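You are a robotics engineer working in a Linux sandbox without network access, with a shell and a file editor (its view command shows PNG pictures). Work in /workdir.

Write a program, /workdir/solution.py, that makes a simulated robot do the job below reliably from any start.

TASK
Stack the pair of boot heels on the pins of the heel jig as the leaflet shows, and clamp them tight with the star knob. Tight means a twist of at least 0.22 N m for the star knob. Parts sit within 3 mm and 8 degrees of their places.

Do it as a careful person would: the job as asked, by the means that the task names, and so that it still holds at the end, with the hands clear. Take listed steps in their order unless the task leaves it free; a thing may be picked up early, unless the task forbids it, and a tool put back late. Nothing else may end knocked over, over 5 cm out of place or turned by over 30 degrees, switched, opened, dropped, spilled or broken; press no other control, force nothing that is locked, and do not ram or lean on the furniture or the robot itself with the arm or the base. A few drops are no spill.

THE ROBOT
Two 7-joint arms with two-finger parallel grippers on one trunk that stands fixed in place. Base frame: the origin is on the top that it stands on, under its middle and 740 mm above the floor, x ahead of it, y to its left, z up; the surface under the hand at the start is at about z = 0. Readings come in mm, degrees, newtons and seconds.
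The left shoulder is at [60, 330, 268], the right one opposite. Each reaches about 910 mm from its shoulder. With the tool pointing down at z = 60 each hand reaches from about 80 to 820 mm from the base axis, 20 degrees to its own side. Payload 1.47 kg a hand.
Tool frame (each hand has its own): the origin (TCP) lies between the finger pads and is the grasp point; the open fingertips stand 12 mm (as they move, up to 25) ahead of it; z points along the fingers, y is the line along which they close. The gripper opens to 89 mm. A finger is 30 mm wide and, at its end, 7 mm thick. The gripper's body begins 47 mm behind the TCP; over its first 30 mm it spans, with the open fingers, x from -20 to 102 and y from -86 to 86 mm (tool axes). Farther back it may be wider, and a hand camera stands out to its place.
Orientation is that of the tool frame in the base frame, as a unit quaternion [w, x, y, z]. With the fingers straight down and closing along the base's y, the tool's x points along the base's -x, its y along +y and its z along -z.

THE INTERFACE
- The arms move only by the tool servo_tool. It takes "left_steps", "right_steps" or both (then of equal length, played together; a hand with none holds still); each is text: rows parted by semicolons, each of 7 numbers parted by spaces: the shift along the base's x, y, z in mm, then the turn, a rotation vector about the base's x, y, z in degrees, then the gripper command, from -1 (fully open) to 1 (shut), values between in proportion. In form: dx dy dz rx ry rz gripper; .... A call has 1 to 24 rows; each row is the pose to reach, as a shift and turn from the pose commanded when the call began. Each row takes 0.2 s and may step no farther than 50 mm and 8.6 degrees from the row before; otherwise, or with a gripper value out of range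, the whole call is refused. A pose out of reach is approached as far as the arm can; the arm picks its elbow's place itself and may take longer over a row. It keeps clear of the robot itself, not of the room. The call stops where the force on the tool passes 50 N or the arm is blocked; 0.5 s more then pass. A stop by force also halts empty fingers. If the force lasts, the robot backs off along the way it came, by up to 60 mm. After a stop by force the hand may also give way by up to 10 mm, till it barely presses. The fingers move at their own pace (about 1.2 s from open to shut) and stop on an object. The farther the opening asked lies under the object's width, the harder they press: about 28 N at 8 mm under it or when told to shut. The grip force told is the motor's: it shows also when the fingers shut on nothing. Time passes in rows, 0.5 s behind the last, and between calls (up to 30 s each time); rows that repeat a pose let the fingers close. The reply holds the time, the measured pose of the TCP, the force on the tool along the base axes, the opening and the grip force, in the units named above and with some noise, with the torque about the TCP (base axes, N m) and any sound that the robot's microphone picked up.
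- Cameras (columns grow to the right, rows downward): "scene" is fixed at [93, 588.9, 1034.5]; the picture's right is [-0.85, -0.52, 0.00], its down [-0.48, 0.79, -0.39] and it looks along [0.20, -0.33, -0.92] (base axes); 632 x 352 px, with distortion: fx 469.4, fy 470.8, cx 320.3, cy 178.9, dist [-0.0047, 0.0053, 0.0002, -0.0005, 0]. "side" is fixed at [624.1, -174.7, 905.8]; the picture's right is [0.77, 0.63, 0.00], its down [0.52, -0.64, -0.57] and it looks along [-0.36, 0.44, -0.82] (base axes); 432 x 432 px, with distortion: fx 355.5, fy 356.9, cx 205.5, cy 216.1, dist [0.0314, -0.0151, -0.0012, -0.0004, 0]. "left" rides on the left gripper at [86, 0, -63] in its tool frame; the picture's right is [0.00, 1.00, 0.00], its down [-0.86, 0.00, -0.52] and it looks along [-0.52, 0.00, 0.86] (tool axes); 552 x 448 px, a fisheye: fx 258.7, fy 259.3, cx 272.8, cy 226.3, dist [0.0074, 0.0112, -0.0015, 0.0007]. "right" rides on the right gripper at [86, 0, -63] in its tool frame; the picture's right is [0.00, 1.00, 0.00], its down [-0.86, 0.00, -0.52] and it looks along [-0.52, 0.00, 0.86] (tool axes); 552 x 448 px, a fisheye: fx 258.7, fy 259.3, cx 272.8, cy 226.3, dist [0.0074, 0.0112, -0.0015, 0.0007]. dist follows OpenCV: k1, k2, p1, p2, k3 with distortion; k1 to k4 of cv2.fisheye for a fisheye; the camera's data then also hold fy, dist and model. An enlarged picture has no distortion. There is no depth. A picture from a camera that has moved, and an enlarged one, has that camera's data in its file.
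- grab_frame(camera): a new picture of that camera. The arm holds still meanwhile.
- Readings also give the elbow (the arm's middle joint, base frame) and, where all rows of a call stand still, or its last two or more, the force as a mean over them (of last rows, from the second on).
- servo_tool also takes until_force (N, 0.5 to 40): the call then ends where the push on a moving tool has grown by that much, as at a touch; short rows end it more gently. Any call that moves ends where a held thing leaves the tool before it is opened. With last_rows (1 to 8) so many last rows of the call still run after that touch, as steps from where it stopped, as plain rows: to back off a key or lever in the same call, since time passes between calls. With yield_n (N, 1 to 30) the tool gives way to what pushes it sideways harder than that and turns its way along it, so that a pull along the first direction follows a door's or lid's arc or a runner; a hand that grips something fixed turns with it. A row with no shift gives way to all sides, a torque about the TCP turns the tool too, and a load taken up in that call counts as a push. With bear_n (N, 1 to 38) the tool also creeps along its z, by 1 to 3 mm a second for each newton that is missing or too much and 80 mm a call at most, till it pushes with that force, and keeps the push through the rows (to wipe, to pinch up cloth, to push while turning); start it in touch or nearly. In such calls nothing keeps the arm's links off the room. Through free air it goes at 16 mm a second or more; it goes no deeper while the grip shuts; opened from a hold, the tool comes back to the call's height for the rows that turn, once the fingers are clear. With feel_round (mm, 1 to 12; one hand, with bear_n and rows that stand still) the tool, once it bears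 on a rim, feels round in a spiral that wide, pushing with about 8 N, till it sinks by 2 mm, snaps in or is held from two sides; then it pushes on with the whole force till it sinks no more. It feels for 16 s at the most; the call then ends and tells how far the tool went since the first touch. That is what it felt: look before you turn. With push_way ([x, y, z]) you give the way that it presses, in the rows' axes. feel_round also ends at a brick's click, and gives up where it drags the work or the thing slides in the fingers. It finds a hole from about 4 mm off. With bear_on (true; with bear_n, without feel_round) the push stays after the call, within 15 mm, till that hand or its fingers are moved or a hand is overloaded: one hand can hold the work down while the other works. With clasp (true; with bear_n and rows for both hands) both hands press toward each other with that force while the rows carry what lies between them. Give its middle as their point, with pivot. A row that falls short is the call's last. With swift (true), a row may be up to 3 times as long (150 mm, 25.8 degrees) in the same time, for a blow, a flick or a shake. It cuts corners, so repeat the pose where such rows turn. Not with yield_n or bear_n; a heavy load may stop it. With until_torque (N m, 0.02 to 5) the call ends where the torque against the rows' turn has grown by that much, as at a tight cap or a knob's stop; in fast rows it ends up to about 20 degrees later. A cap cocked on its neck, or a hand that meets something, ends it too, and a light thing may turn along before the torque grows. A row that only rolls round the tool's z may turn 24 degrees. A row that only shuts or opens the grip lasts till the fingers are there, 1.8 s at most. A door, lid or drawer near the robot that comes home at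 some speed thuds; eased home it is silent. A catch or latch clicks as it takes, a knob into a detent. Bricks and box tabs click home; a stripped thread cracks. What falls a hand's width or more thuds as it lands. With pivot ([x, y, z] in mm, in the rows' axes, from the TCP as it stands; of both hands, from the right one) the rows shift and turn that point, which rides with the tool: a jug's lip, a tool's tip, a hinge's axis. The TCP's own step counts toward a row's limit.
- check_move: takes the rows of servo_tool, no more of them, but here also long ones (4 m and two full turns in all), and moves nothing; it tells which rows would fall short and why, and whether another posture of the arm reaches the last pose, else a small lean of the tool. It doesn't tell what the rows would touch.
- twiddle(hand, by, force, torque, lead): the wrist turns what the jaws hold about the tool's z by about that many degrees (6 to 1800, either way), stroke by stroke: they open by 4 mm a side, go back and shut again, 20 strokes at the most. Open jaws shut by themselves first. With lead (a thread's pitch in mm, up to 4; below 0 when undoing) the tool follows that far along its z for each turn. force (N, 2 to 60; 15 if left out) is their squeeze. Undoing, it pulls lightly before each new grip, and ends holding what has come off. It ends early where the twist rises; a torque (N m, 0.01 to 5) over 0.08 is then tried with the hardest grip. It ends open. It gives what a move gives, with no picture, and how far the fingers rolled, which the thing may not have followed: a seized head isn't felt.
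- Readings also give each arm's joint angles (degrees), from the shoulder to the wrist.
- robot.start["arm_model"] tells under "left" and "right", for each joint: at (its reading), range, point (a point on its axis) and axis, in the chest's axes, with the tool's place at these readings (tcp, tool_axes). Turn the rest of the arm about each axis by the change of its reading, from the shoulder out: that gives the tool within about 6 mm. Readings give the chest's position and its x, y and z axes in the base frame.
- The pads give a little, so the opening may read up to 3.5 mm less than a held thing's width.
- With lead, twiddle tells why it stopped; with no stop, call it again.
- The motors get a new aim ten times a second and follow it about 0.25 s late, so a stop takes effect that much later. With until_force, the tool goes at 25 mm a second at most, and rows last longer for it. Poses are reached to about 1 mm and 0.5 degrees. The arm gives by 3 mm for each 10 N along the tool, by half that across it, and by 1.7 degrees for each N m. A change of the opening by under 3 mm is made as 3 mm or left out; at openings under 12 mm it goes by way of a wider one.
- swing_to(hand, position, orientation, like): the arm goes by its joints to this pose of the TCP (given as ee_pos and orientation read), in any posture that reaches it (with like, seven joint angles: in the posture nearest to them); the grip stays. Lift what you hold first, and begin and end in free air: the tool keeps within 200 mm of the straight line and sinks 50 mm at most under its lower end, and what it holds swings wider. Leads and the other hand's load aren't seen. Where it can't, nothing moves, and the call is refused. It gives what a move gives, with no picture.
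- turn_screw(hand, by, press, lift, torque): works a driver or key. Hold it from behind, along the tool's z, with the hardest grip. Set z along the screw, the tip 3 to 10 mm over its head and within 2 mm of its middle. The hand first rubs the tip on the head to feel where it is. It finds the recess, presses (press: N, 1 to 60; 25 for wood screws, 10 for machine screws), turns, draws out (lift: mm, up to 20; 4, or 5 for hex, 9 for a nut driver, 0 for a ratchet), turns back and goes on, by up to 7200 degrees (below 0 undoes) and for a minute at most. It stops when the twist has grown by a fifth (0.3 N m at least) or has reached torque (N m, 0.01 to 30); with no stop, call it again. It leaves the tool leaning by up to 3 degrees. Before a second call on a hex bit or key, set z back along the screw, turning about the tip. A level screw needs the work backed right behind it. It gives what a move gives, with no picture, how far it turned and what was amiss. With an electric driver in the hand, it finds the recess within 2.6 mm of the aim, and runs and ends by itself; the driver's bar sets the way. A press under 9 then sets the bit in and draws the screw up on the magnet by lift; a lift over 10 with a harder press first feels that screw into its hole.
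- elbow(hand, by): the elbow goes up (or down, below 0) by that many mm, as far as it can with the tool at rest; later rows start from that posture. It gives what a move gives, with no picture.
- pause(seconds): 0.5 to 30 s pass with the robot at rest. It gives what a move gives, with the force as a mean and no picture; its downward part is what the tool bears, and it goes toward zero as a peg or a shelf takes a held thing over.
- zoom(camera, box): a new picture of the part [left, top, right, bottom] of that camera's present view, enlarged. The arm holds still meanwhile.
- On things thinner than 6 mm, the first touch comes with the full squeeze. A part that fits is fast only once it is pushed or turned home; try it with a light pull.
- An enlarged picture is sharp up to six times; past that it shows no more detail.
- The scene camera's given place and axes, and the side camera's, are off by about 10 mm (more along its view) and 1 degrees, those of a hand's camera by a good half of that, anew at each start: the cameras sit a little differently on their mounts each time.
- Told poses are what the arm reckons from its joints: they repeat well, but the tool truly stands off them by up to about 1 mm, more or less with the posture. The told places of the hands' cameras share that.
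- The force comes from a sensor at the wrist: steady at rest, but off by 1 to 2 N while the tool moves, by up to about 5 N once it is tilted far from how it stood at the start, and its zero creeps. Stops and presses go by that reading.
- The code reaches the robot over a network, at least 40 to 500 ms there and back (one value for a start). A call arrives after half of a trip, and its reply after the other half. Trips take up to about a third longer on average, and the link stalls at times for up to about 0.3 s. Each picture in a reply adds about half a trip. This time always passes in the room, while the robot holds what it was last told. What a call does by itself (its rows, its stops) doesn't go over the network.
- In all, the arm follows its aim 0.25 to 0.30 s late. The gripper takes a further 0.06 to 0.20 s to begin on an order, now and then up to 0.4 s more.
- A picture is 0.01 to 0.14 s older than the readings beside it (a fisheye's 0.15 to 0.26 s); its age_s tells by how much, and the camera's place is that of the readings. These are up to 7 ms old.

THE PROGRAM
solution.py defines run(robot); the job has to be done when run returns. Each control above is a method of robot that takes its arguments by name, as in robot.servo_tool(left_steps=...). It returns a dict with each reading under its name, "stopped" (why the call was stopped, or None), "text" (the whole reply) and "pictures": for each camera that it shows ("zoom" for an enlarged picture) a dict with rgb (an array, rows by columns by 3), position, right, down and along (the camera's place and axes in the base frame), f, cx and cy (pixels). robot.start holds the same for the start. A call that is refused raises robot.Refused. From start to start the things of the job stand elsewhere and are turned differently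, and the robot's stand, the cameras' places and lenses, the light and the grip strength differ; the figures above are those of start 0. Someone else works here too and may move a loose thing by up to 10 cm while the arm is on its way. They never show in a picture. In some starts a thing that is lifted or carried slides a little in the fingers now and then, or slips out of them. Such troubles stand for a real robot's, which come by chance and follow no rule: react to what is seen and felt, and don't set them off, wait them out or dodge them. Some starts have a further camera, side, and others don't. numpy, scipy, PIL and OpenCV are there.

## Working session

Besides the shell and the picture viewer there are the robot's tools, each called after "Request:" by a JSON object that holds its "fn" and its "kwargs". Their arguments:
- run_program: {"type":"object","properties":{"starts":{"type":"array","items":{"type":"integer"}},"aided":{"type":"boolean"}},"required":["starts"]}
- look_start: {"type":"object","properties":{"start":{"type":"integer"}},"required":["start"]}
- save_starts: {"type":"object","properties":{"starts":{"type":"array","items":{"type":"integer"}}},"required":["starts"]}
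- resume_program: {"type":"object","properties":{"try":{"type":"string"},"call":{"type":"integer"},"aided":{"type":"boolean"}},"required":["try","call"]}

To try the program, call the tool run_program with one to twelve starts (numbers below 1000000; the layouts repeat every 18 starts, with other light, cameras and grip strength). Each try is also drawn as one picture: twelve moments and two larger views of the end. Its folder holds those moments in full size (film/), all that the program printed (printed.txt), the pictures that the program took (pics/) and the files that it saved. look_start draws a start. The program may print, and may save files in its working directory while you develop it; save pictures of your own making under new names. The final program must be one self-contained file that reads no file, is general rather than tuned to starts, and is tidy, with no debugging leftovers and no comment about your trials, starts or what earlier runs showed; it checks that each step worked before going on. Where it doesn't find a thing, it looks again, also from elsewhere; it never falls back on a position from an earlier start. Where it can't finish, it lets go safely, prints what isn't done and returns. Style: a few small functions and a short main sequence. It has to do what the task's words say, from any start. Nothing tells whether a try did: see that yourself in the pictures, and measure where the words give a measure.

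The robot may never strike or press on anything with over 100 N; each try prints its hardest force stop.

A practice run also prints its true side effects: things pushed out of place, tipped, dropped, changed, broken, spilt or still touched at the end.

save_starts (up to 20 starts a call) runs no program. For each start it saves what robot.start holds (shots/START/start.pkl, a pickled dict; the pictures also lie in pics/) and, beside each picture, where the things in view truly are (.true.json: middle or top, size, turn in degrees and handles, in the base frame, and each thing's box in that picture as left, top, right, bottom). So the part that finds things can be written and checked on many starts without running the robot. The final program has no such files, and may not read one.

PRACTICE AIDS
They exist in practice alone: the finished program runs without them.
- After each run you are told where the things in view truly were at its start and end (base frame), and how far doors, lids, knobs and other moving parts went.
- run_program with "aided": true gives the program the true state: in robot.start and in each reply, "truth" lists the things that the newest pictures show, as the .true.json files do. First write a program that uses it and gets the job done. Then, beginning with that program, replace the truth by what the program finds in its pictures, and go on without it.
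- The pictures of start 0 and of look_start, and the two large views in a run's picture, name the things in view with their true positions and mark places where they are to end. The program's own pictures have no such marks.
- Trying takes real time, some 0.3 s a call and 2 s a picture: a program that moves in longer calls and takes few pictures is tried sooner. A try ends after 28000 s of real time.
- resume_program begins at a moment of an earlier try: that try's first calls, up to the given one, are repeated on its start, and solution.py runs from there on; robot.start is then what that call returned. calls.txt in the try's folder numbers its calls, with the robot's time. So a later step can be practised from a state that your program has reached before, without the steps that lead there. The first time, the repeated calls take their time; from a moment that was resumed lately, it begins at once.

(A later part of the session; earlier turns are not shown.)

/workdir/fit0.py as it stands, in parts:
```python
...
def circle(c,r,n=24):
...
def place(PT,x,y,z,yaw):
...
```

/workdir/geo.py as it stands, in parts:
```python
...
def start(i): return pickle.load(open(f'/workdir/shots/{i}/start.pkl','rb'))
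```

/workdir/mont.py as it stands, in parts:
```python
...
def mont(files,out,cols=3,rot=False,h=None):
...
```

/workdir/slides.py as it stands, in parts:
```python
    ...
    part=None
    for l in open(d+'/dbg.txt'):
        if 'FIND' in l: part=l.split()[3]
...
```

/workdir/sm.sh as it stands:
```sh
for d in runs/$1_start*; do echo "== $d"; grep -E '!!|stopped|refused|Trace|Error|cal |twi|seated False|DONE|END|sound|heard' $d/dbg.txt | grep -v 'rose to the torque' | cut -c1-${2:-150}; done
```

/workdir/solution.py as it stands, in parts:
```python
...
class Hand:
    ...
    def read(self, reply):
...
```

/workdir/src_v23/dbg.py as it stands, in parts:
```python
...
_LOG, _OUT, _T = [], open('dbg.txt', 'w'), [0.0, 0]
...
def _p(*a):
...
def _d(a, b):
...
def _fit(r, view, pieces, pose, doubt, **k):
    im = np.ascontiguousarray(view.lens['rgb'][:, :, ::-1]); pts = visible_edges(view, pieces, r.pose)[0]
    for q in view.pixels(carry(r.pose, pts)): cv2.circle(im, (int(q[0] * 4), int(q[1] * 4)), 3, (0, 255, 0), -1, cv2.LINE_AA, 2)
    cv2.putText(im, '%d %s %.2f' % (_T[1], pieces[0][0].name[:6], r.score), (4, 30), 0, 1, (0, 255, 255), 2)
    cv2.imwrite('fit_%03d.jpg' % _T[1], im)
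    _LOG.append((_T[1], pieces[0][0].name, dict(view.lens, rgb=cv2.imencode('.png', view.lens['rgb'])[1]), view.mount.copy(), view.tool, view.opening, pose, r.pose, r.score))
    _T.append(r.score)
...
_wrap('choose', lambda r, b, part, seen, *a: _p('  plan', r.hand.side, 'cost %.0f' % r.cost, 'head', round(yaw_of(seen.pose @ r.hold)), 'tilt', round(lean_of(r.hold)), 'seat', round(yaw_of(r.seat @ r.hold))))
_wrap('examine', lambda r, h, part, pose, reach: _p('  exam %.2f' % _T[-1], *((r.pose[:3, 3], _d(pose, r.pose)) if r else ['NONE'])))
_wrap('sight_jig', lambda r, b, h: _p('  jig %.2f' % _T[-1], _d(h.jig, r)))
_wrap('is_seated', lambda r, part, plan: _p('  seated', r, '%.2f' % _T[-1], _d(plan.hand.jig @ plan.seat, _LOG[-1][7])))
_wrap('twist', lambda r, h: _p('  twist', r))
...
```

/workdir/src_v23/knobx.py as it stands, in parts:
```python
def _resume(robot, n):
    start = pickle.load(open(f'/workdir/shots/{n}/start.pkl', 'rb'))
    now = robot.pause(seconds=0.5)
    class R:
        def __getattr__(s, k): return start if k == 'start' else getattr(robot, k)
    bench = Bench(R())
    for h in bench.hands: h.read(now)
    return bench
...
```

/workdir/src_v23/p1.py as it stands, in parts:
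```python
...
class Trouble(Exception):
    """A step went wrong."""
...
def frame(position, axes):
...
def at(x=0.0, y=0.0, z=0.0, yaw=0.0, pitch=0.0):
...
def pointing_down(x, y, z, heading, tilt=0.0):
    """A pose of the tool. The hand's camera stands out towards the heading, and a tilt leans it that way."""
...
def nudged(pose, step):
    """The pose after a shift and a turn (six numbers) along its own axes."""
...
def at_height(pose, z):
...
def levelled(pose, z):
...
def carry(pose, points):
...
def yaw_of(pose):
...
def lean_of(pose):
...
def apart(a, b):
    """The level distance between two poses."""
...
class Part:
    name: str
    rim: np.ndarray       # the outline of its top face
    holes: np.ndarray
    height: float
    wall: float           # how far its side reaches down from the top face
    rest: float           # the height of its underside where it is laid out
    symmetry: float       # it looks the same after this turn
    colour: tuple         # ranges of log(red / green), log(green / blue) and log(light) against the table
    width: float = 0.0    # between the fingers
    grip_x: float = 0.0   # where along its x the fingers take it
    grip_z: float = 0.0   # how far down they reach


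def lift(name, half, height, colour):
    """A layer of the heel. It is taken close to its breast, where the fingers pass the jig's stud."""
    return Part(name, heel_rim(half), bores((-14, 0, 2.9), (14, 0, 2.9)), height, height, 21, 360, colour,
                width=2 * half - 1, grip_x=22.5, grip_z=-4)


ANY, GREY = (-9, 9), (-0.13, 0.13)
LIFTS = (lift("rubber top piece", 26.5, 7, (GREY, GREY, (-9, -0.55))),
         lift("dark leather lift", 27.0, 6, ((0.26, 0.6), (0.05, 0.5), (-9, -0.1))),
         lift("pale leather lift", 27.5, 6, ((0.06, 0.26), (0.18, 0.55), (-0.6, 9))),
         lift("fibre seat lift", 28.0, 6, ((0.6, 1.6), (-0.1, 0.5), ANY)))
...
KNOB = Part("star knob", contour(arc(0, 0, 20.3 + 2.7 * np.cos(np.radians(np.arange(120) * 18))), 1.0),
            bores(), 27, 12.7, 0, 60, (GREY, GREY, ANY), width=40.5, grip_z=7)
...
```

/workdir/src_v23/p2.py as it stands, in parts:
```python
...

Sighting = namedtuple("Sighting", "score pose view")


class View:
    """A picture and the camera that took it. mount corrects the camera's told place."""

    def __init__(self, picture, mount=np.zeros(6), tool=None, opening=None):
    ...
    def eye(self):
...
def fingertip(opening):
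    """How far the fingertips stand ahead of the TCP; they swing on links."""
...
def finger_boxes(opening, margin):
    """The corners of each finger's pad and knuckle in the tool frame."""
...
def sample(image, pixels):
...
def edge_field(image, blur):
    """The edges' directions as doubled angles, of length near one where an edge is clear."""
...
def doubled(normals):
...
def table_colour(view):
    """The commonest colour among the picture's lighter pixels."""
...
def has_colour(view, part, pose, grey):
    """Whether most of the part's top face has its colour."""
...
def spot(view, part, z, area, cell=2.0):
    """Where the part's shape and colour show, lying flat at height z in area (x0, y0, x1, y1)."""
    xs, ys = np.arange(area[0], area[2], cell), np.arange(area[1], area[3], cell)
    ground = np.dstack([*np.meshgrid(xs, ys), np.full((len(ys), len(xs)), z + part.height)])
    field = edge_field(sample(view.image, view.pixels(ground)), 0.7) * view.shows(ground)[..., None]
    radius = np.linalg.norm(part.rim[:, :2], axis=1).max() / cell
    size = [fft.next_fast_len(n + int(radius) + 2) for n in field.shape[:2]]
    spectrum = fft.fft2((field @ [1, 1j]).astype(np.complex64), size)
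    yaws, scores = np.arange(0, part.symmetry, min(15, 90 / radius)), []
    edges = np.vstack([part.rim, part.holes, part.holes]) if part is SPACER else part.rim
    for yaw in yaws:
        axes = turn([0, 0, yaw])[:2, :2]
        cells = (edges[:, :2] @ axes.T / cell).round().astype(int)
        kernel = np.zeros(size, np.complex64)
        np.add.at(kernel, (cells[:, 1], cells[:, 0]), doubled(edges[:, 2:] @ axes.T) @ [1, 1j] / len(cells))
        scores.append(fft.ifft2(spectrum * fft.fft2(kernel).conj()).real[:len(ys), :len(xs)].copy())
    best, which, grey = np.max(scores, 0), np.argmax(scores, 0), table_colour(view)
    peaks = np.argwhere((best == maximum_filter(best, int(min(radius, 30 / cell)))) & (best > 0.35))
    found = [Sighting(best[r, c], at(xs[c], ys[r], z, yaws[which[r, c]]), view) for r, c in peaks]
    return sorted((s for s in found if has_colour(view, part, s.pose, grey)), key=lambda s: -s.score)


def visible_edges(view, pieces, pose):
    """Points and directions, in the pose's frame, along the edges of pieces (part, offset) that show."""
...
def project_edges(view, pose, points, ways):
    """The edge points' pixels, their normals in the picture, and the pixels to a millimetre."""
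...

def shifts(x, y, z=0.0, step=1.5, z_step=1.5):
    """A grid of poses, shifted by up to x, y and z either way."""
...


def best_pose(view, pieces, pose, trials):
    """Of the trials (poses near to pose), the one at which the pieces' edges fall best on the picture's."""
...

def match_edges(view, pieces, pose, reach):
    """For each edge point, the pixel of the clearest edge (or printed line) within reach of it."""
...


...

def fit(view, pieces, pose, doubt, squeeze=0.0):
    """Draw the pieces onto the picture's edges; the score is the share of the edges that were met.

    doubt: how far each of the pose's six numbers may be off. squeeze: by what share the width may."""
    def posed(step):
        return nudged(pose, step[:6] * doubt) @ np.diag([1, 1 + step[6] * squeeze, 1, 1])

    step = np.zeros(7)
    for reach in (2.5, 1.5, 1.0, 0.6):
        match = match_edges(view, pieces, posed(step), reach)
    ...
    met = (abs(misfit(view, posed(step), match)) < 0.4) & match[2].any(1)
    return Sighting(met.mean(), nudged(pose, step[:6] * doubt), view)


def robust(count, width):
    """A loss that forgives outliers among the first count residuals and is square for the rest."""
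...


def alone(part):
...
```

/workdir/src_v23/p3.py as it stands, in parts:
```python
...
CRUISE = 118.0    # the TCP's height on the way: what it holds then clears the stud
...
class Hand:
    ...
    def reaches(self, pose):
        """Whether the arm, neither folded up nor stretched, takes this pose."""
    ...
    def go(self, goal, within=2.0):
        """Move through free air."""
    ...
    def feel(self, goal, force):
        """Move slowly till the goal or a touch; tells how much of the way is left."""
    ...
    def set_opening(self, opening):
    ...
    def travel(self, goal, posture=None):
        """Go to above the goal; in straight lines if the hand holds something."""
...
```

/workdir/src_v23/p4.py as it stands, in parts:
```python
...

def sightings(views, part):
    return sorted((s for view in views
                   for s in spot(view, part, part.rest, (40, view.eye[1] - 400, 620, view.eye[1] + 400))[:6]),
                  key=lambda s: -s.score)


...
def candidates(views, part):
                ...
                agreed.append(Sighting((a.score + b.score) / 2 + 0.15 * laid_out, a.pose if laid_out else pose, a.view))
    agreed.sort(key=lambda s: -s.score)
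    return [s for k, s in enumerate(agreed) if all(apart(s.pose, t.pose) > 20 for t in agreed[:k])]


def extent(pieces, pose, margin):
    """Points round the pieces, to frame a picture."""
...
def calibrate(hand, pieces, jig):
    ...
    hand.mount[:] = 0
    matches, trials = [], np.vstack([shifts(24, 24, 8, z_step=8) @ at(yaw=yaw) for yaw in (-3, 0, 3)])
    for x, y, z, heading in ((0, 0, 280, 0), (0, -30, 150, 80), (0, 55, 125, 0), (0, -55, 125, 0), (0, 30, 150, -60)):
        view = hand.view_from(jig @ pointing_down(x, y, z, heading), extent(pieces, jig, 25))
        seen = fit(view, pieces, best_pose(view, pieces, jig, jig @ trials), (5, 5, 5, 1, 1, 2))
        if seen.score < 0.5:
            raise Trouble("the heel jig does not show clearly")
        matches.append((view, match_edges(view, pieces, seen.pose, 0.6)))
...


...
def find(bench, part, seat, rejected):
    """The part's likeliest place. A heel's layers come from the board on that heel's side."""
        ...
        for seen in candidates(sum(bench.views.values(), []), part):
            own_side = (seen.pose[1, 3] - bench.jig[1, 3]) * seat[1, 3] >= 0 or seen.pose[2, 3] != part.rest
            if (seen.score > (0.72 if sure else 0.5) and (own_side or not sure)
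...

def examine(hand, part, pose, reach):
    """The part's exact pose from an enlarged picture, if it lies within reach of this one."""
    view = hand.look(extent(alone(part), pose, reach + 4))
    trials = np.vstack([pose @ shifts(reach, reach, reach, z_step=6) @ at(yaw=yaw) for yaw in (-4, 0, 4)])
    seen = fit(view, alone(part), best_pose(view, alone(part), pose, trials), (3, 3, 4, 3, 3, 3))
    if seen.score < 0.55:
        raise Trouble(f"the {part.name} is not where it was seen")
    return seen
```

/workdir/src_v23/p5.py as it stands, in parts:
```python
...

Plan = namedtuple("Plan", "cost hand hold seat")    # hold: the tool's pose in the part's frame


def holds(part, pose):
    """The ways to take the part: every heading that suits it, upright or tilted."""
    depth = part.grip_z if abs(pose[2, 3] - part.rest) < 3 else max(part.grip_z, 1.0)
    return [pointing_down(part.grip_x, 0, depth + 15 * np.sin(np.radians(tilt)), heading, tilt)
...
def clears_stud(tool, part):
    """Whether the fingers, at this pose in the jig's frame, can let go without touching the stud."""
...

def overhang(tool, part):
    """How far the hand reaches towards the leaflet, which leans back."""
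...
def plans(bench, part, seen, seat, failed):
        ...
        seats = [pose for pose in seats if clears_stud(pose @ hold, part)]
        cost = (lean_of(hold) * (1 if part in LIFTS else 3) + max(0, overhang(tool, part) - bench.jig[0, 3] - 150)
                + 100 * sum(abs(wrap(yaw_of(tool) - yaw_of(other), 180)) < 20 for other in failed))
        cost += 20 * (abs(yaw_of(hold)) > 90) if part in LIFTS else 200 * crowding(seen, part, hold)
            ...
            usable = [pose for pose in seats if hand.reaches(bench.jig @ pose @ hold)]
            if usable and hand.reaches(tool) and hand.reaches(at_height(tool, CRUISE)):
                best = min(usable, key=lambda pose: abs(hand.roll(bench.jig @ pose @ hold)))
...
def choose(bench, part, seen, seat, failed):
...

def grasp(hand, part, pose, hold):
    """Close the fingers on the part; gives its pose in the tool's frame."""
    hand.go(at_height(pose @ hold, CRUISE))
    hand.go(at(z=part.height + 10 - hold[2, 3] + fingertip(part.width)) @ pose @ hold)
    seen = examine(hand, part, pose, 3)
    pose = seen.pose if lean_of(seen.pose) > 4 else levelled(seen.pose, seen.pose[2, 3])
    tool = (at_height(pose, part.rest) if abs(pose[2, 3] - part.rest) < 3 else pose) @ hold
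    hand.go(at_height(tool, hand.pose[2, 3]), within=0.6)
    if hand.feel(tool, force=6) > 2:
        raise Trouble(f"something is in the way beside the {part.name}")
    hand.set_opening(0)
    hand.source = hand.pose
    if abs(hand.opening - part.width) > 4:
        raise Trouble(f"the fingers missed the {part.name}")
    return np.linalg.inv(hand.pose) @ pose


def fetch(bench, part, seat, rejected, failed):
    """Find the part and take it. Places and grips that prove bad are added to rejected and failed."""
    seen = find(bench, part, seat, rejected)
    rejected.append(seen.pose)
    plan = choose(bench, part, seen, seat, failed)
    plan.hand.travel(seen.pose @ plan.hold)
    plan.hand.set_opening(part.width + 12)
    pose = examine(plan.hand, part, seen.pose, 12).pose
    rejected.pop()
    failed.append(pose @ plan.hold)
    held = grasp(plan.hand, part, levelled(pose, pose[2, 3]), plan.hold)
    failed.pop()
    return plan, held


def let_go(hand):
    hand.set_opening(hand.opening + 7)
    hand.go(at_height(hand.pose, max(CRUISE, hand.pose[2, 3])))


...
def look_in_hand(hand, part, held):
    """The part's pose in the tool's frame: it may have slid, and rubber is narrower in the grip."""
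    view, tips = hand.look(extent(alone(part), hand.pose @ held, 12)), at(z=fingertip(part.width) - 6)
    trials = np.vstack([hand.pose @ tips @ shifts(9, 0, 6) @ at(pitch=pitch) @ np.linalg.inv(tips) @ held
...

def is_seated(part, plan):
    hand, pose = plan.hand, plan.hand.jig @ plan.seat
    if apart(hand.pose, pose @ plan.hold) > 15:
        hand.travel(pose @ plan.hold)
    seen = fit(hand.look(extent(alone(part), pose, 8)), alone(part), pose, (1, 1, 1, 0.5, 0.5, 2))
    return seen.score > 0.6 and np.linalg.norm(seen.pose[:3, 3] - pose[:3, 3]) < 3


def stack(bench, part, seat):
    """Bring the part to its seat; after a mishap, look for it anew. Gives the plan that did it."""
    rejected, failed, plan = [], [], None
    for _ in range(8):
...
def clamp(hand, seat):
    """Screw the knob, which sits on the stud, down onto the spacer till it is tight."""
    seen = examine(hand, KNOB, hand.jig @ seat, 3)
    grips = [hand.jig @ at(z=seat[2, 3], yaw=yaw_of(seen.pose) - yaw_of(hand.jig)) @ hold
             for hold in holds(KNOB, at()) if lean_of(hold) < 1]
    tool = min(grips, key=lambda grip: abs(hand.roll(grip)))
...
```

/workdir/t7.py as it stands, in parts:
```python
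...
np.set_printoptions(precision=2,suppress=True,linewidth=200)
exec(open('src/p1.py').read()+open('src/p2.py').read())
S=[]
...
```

```bash
cd /workdir; python - <<'EOF'
import re
def sub(f, a, b):
    s=open(f).read(); assert s.count(a)==1, (f,a,s.count(a)); open(f,'w').write(s.replace(a,b))
# p1: rubber's give
sub('src/p1.py', """    grip_z: float = 0.0   # how far down they reach
""", """    grip_z: float = 0.0   # how far down they reach
    give: float = 0.0     # the share of its width by which a grip may narrow it
""")
sub('src/p1.py', "def lift(name, half, height, colour):", "def lift(name, half, height, colour, give=0.0):")
sub('src/p1.py', "grip_x=22.5, grip_z=-4)", "grip_x=22.5, grip_z=-4, give=give)")
sub('src/p1.py', "(GREY, GREY, (-9, -0.55))),", "(GREY, GREY, (-9, -0.55)), give=0.05),")
s=open('src/p2.py').read()
a=s.index('def shifts('); b=s.index('def match_edges(')
s=s[:a]+s[b:]
a=s.index('def robust(')
s=s[:a]+'''def grid(x, y, z, z_step=6.0):
    """Shifts of up to x, y and z either way."""
    spans = (np.arange(-(far // step), far // step + 1) * step for far, step in ((x, 1.5), (y, 1.5), (z, z_step)))
    return np.reshape(np.meshgrid(*spans), (3, -1)).T


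def locate(view, pieces, poses, shifts, doubt):
    """Try each of the poses with each of the shifts, and fit the pieces at the few that suit the edges best."""
    shrink = min(1.0, 1.5 / project_edges(view, poses[0], *visible_edges(view, pieces, poses[0])[:2])[2])
    field = edge_field(cv2.resize(view.image, None, fx=shrink, fy=shrink, interpolation=cv2.INTER_AREA), 1.0)
    ranked = []
    for pose in poses:
        points, ways, _ = (column[::2] for column in visible_edges(view, pieces, pose))
        normals = doubled(project_edges(view, pose, points, ways)[1])
        pixels = view.pixels(carry(pose, points) + shifts[:, None])
        scores = (sample(field, (pixels + 0.5) * shrink - 0.5) * normals).mean((1, 2))
        ranked.append(Sighting(scores.max(), at(*shifts[scores.argmax()]) @ pose, view))
    return best_first(fit(view, pieces, s.pose, doubt) for s in best_first(ranked)[:2 + len(poses) // 20])[0]


'''+s[a:]
s=s.replace('''def fit(view, pieces, pose, doubt, squeeze=0.0):
    """Draw the pieces onto the picture's edges; the score is the share of the edges that were met.

    doubt: how far each of the pose's six numbers may be off. squeeze: by what share the width may."""
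    def posed(step):
        return nudged(pose, step[:6] * doubt) @ np.diag([1, 1 + step[6] * squeeze, 1, 1])

    step = np.zeros(7)
''','''def fit(view, pieces, pose, doubt):
    """Draw the pieces onto the picture's edges; the score is the share of the edges that were met.

    doubt: how far each of the pose's six numbers may be off, and by what share the width may."""
    def posed(step):
        return nudged(pose, step[:6] * doubt[:6]) @ np.diag([1, 1 + step[6] * sum(doubt[6:]), 1, 1])

    step = np.zeros(7)
''').replace("nudged(pose, step[:6] * doubt), view)","nudged(pose, step[:6] * doubt[:6]), view)")
s=s.replace('''Sighting = namedtuple("Sighting", "score pose view")
''','''Sighting = namedtuple("Sighting", "score pose view")


def best_first(sightings):
    return sorted(sightings, key=lambda sighting: -sighting.score)
''').replace("return sorted((s for s in found if has_colour(view, part, s.pose, grey)), key=lambda s: -s.score)","return best_first(s for s in found if has_colour(view, part, s.pose, grey))")
open('src/p2.py','w').write(s)

sub('src/p4.py','''    return sorted((s for view in views
                   for s in spot(view, part, part.rest, (40, view.eye[1] - 400, 620, view.eye[1] + 400))[:6]),
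                  key=lambda s: -s.score)''','''    return best_first(s for view in views
                      for s in spot(view, part, part.rest, (40, view.eye[1] - 400, 620, view.eye[1] + 400))[:6])''')
sub('src/p4.py',"    agreed.sort(key=lambda s: -s.score)\n","    agreed = best_first(agreed)\n")
sub('src/p4.py',"    matches, trials = [], np.vstack([shifts(24, 24, 8, z_step=8) @ at(yaw=yaw) for yaw in (-3, 0, 3)])\n","    matches = []\n")
sub('src/p4.py',"seen = fit(view, pieces, best_pose(view, pieces, jig, jig @ trials), (5, 5, 5, 1, 1, 2))","seen = locate(view, pieces, [jig @ at(yaw=yaw) for yaw in (0, -3, 3)], grid(24, 24, 8, 8), (5, 5, 5, 1, 1, 2))")
s=open('src/p4.py').read()
s=s[:s.index('def examine(')]+'''def examine(hand, part, pose, reach):
    """The part's exact pose from an enlarged picture, if it lies within reach of this one, flat or tipped."""
    view, shifts = hand.look(extent(alone(part), pose, reach + 4)), grid(reach, reach, reach)
    seen = locate(view, alone(part), [pose @ at(yaw=yaw) for yaw in (0, -4, 4)], shifts, (3, 3, 4, 3, 3, 3))
    if seen.score < 0.8:
        poses = [levelled(pose, pose[2, 3]) @ at(yaw=way, pitch=lean) @ at(yaw=yaw - way)
                 for lean in (7, 15, 23, 31) for way in range(0, 360, 30) for yaw in (-7, 0, 7)]
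        tipped = locate(view, alone(part), poses, shifts, (4, 4, 5, 6, 6, 6))
        tipped = fit(view, alone(part), tipped.pose, (4, 4, 5, 6, 6, 6))
        seen = tipped if tipped.score > max(seen.score + 0.1, 0.65) else seen
    if seen.score < 0.55:
        raise Trouble(f"the {part.name} is not where it was seen")
    return seen.pose if lean_of(seen.pose) > 3 else levelled(seen.pose, seen.pose[2, 3])
'''
open('src/p4.py','w').write(s)
s=open('src/p5.py').read()
a=s.index('    view, tips = hand.look(extent(alone(part), hand.pose @ held, 12))'); b=s.index('    if seen.score < 0.5:\n        raise Trouble(f"the {part.name} does not show between')
s=s[:a]+'''    view, doubt = hand.look(extent(alone(part), hand.pose @ held, 12)), (3, 3, 3, 4, 4, 2, part.give)
    tips = at(z=fingertip(part.width) - 6)
    poses = [hand.pose @ tips @ at(pitch=pitch) @ np.linalg.inv(tips) @ held for pitch in range(-12, 13, 3)]
    slid = locate(view, alone(part), poses, grid(9, 0, 7.5, 1.5) @ hand.pose[:3, :3].T, doubt)
    seen = best_first([fit(view, alone(part), hand.pose @ held, doubt), slid])[0]
'''+s[b:]
open('src/p5.py','w').write(s)
EOF
sh mk.sh; cat > t8.py <<'EOF'
import sys,pickle,cv2,time,glob,numpy as np
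import solution as S
np.set_printoptions(precision=2, suppress=True, linewidth=200)
P={p.name:p for p in (*S.LIFTS,S.PLATE,S.SPACER,S.KNOB)}
def load(run):
    out={}
    for c,name,lens,mount,tool,op,p0,p1,sc in pickle.load(open(f'runs/{run}/fits.pkl','rb')):
        out.setdefault(c,[name,lens,mount,tool,op,p0,p1,sc])
    return out
def view(e):
    name,lens,mount,tool,op,p0,p1,sc=e
    return S.View(dict(lens,rgb=cv2.imdecode(lens['rgb'],1)),mount,tool,op)
class H:
    def __init__(s,v): s.v=v; s.pose=v.tool; s.opening=v.opening
    def look(s,*a): return s.v
def draw(v,part,pose,txt=''):
    im=np.ascontiguousarray(v.lens['rgb'][:,:,::-1])
    for q in v.pixels(S.carry(pose,S.visible_edges(v,S.alone(part),pose)[0])): cv2.circle(im,(int(q[0]*4),int(q[1]*4)),4,(0,255,0),-1,cv2.LINE_AA,2)
    cv2.putText(im,txt,(4,30),0,1,(0,255,255),2); return im
def d(a,b):
    m=np.linalg.inv(a)@b; return np.r_[m[:3,3],S.Rotation.from_matrix(m[:3,:3]).as_rotvec(degrees=True)]
if __name__=='__main__':
    from mont import mont
    ims=[]
    L=load('023_start11'); v=view(L[377]); held=np.linalg.inv(L[368][3])@L[368][6]
    hold=S.holds(S.SPACER,S.at())[3]; held=np.linalg.inv(hold)
    r=S.look_in_hand(H(v),S.SPACER,held); print(d(held,r)); ims.append(draw(v,S.SPACER,v.tool@r))
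    L=load('023_start9'); v=view(L[100]); f=S.fit(v,S.alone(S.LIFTS[0]),L[100][5],(1,1,1,.5,.5,2,.05)); print(f.score,d(L[100][5],f.pose)); ims.append(draw(v,S.LIFTS[0],f.pose))
    L=load('022_start0'); c=max(L); v=view(L[c]); t=time.time()
    r=S.examine(H(v),S.PLATE,S.at(428,131.2,14,66),12); print(c,time.time()-t,r[:3,3],S.lean_of(r)); ims.append(draw(v,S.PLATE,r))
    mont(ims,'v/a.png',3,False,480)
EOF
python t8.py
```

```text
[ 1.45  0.89 -0.35 -0.05 -0.07  0.12]
0.7178217821782178 [ 0.49  0.04  0.46 -0.07 -0.4  -0.5 ]
329 0.15262341499328613 [431.2  131.18   6.58] 17.657449182245315
```

View /workdir/v/a.png

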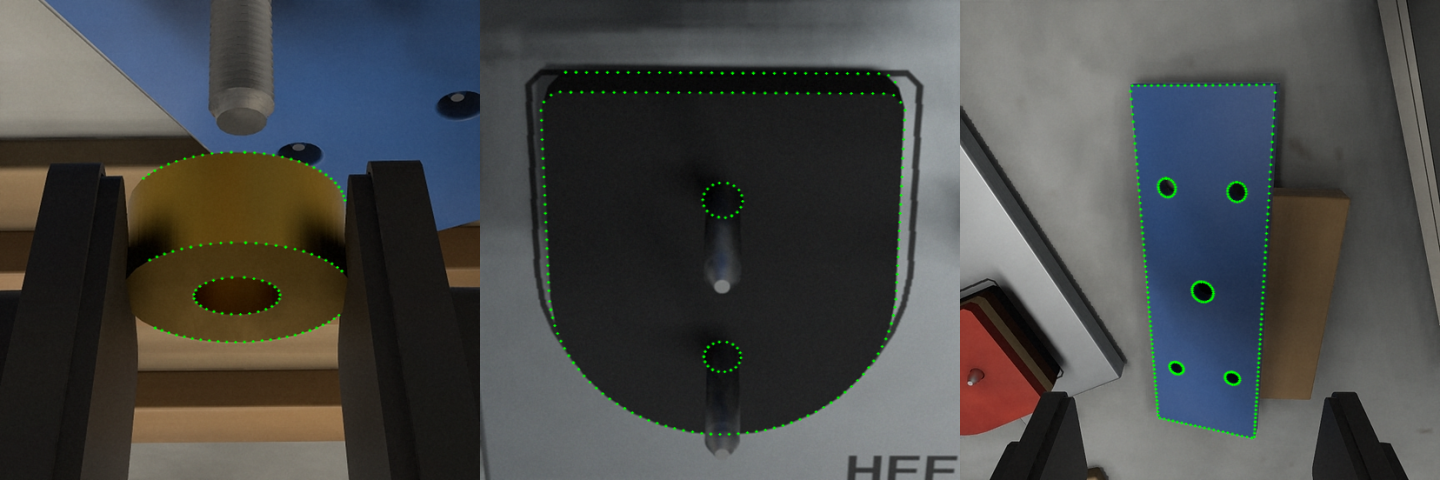

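```bash
cd /workdir; cat > t9.py <<'EOF'
from t8 import *
import re,collections
res=collections.defaultdict(list)
order=[*S.LIFTS,S.PLATE,S.SPACER,S.KNOB]
for run in sorted(glob.glob('runs/023_start*')):
    L=load(run[5:]); n=run.split('start')[1]
    st=pickle.load(open(f'shots/{n}/start.pkl','rb'))
    for l in open(run+'/dbg.txt'):
        if 'seated True' in l:
            c=int(l.split()[0]); e=L[c]; v=view(e); part=P[e[0]]; pose=e[5]
            f=S.fit(v,S.alone(part),pose,(1,1,1,.5,.5,2,part.give))
            dd=d(pose,f.pose)
            grey=S.table_colour(v)
            res[part.name].append((f.score,np.hypot(*dd[:2]),dd[2],S.has_colour(v,part,pose,grey)))
            k=order.index(part)
            if k<3 or k==4:
                nx=order[k+1]; p2=pose@S.at(z=part.height)
                try:
                    f=S.fit(v,S.alone(nx),p2,(1,1,1,.5,.5,2,nx.give)); dd=d(p2,f.pose)
                    res['absent '+nx.name].append((f.score,np.hypot(*dd[:2]),dd[2],S.has_colour(v,nx,p2,grey)))
                except S.Trouble: pass
for k,r in res.items():
    r=np.array(r,float); print('%-26s'%k,len(r),'score',np.percentile(r[:,0],[0,50,100]),'xy',np.percentile(r[:,1],[50,100]),'z',np.percentile(r[:,2],[0,50,100]),'col',r[:,3].mean().round(2))
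EOF
time python t9.py
```

```text
rubber top piece           24 score [0.7  0.78 0.91] xy [0.68 1.48] z [-0.58 -0.19  1.92] col 1.0
absent dark leather lift   24 score [0.41 0.51 0.59] xy [3.6  4.81] z [-8.87 -8.09 -1.04] col 0.0
dark leather lift          24 score [0.74 0.81 0.92] xy [0.62 1.52] z [-0.62 -0.03  0.8 ] col 1.0
absent pale leather lift   24 score [0.39 0.44 0.59] xy [1.24 2.27] z [-5.36 -2.87 -2.16] col 0.0
pale leather lift          24 score [0.91 0.93 0.97] xy [0.45 0.82] z [-0.55 -0.09  0.54] col 0.83
absent fibre seat lift     24 score [0.36 0.5  0.9 ] xy [3.73 5.66] z [-8.27 -6.82  0.96] col 0.0
fibre seat lift            24 score [0.86 0.92 0.93] xy [0.37 0.74] z [-0.85 -0.31  0.04] col 1.0
press plate                12 score [0.72 0.78 0.88] xy [0.9  1.66] z [-0.89 -0.69  0.03] col 1.0
absent brass spacer        12 score [0.21 0.31 0.39] xy [0.56 1.46] z [-1.53 -0.67  1.97] col 0.0
brass spacer               11 score [0.81 0.86 0.9 ] xy [0.41 0.92] z [-1.09 -0.85 -0.13] col 0.0
star knob                  11 score [0.87 0.88 0.93] xy [0.52 1.03] z [0.08 0.61 1.21] col 1.0
real	0m9.991s
user	0m9.893s
sys	0m0.214s
```

```bash
cd /workdir; cat >> t9.py <<'EOF'
for k,r in res.items():
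    if 'absent' in k:
        r=np.array(r,float); m=(r[:,1]<2.5)&(abs(r[:,2])<3); print(k,np.sort(r[m,0]))
EOF
python t9.py | tail -4
```

```text
absent dark leather lift [0.44 0.45 0.49 0.51]
absent pale leather lift [0.39 0.4  0.41 0.43 0.44 0.44 0.44 0.45 0.45 0.47 0.48 0.48 0.5 ]
absent fibre seat lift [0.41]
absent brass spacer [0.21 0.25 0.25 0.27 0.27 0.31 0.32 0.32 0.32 0.34 0.34 0.39]
```

```bash
cd /workdir; cat > ed.py <<'EOF'
def sub(f, a, b):
    s=open(f).read(); assert s.count(a)==1, (f,a,s.count(a)); open(f,'w').write(s.replace(a,b))
def func(f, name, new):
    """replace top-level def name with new text"""
    import re
    s=open(f).read(); m=re.search(r'^def %s\(.*?(?=^\S|\Z)'%name, s, re.S|re.M)
    a=m.start(); m2=re.search(r'\n\n\n(?=\S)|\n*\Z', s[a:]); b=a+m2.start()
    open(f,'w').write(s[:a]+new.strip('\n')+s[b:])
EOF
python - <<'EOF'
from ed import *
sub('src/p4.py','''    return seen.pose if lean_of(seen.pose) > 3 else levelled(seen.pose, seen.pose[2, 3])
''','''    z = seen.pose[2, 3]
    return seen.pose if lean_of(seen.pose) > 3 else levelled(seen.pose, part.rest if abs(z - part.rest) < 3 else z)
''')
sub('src/p5.py',"depth = part.grip_z if abs(pose[2, 3] - part.rest) < 3 else max(part.grip_z, 1.0)","depth = part.grip_z if is_laid_out(part, pose) else max(part.grip_z, 1.0)")
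sub('src/p4.py',"def sightings(views, part):",'''def is_laid_out(part, pose):
    """Whether the part lies at its usual height, and not somewhere it fell to."""
    return pose[2, 3] == part.rest


def sightings(views, part):''')
sub('src/p4.py',"or seen.pose[2, 3] != part.rest","or not is_laid_out(part, seen.pose)")
func('src/p5.py','overhang','''
def has_room(bench, tool, part):
    """Whether the hand keeps off the table and the stud as it takes the part."""
    return carry(tool, CAMERA)[:, 2].min() > 40 and clears_stud(np.linalg.inv(bench.jig) @ tool, part)


def overhang(tool, part):
    """How far the hand reaches towards the leaflet, which leans back."""
    points = carry(tool, np.vstack([*finger_boxes(part.width + 12, margin=0), CAMERA]))
    return (points[:, 0] - 0.55 * points[:, 2]).max()
''')
sub('src/p5.py',"# hold: the tool's pose in the part's frame\n","# hold: the tool's pose in the part's frame\nCAMERA = [[108, -25, -64], [108, 25, -64]]          # the hand camera's outer corners in the tool's frame\n")
sub('src/p5.py',"""        cost = (lean_of(hold) * (1 if part in LIFTS else 3) + max(0, overhang(tool, part) - bench.jig[0, 3] - 150)
""","""        cost = ((lean_of(hold) + lean_of(tool)) * (0.5 if part in LIFTS else 1.5)
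                + max(0, overhang(tool, part) - bench.jig[0, 3] - 150)
""")
sub('src/p5.py',"if usable and hand.reaches(tool) and hand.reaches(at_height(tool, CRUISE)):","if usable and has_room(bench, tool, part) and all(map(hand.reaches, (tool, at_height(tool, CRUISE)))):")
func('src/p5.py','grasp','''
def grasp(hand, part, pose, hold):
    """Close the fingers on the part; gives its pose in the tool's frame."""
    above = at(z=part.height + 10 - hold[2, 3] + fingertip(part.width)) @ hold
    hand.go(at_height(pose @ above, CRUISE))
    if hand.feel(pose @ above, force=6) > 3:
        raise Trouble(f"something is in the way above the {part.name}")
    pose = examine(hand, part, pose, 3)
    hand.go(pose @ above, within=0.6)
    if hand.feel(pose @ hold, force=6) > part.wall / 2:
        raise Trouble(f"something is in the way beside the {part.name}")
    hand.set_opening(0)
    hand.source = hand.pose
    if abs(hand.opening - part.width) > 4:
        raise Trouble(f"the fingers missed the {part.name}")
    return np.linalg.inv(hand.pose) @ pose
''')
func('src/p5.py','fetch','''
def fetch(bench, part, seat, rejected, failed):
    """Find the part and take it. Places and grips that prove bad are added to rejected and failed."""
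    seen = find(bench, part, seat, rejected)
    rejected.append(seen.pose)
    for reach in (12, 6):
        plan = choose(bench, part, seen, seat, failed)
        plan.hand.travel(seen.pose @ plan.hold)
        plan.hand.set_opening(part.width + 12)
        was_laid_out = is_laid_out(part, seen.pose)
        seen = seen._replace(pose=examine(plan.hand, part, seen.pose, reach))
        if was_laid_out and is_laid_out(part, seen.pose):
            break
    rejected.pop()
    failed.append(seen.pose @ plan.hold)
    held = grasp(plan.hand, part, seen.pose, plan.hold)
    failed.pop()
    return plan, held
''')
func('src/p5.py','is_seated','''
def is_seated(part, plan):
    """Whether the part shows in its seat, from where the hand let go or else from a second place."""
    hand, pose = plan.hand, plan.hand.jig @ plan.seat
    for viewpoint in (pose @ plan.hold, hand.jig @ pointing_down(-20, plan.seat[1, 3], 150, 0)):
        hand.travel(viewpoint)
        seen = fit(hand.look(extent(alone(part), pose, 8)), alone(part), pose, (1, 1, 1, 0.5, 0.5, 2, part.give))
        if seen.score > 0.6 and apart(seen.pose, pose) < 2.5 and abs(seen.pose[2, 3] - pose[2, 3]) < 3:
            return True
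    return False
''')
sub('src/p5.py',"""    seen = examine(hand, KNOB, hand.jig @ seat, 3)
    grips = [hand.jig @ at(z=seat[2, 3], yaw=yaw_of(seen.pose) - yaw_of(hand.jig)) @ hold
             for hold in holds(KNOB, at()) if lean_of(hold) < 1]""","""    yaw = yaw_of(examine(hand, KNOB, hand.jig @ seat, 3)) - yaw_of(hand.jig)
    grips = [hand.jig @ at(z=seat[2, 3], yaw=yaw) @ hold for hold in holds(KNOB, at()) if lean_of(hold) < 1]""")
sub('src/dbg.py',"*((r.pose[:3, 3], _d(pose, r.pose)) if r else ['NONE'])","r[:3, 3], _d(pose, r), 'lean %.0f' % lean_of(r)")
sub('src/dbg.py',"    cv2.imwrite('fit_%03d.jpg' % _T[1], im)\n    _LOG.append(","    if _LOG and _LOG[-1][0] == _T[1] and _LOG[-1][8] > r.score: return\n    if _LOG and _LOG[-1][0] == _T[1]: _LOG.pop()\n    cv2.imwrite('fit_%03d.jpg' % _T[1], im)\n    _LOG.append(")
EOF
cat > src/drop.py <<'EOF'


_RNG = np.random.default_rng()
_DROPPED = []
_thread = thread_on
def thread_on(bench, hand, part, held, seat):
    key = len(bench.placed)
    if key not in _DROPPED and _RNG.random() < 0.6:
        _DROPPED.append(key)
        off = carry(hand.pose @ held, [-_RNG.uniform(0, 22) * (part in LIFTS), 0, 0]) - (hand.pose @ held)[:3, 3]
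        off[:2] += _RNG.normal(0, 7, 2); off[2] = _RNG.uniform(40, 85)
        hand.go(at(z=off[2]) @ hand.pose)
        hand.go(at(*off[:2]) @ hand.pose @ at(pitch=_RNG.normal(0, 6)))
        _p('DROP', part.name, off)
        hand.set_opening(part.width + 8)
        raise Trouble('test drop')
    return _thread(bench, hand, part, held, seat)
EOF
grep -n 'def travel' -A12 src/p3.py | head -5; sh mk.sh dbg drop; sed -i 's/seated False|/seated False|DROP|lean [1-9]|/' sm.sh
```

```text
122:    def travel(self, goal, posture=None):
123-        """Go to above the goal; in straight lines if the hand holds something."""
124-        up, back, across, over = self.waypoints(goal)
125-        self.go(up)
126-        self.go(back)
```

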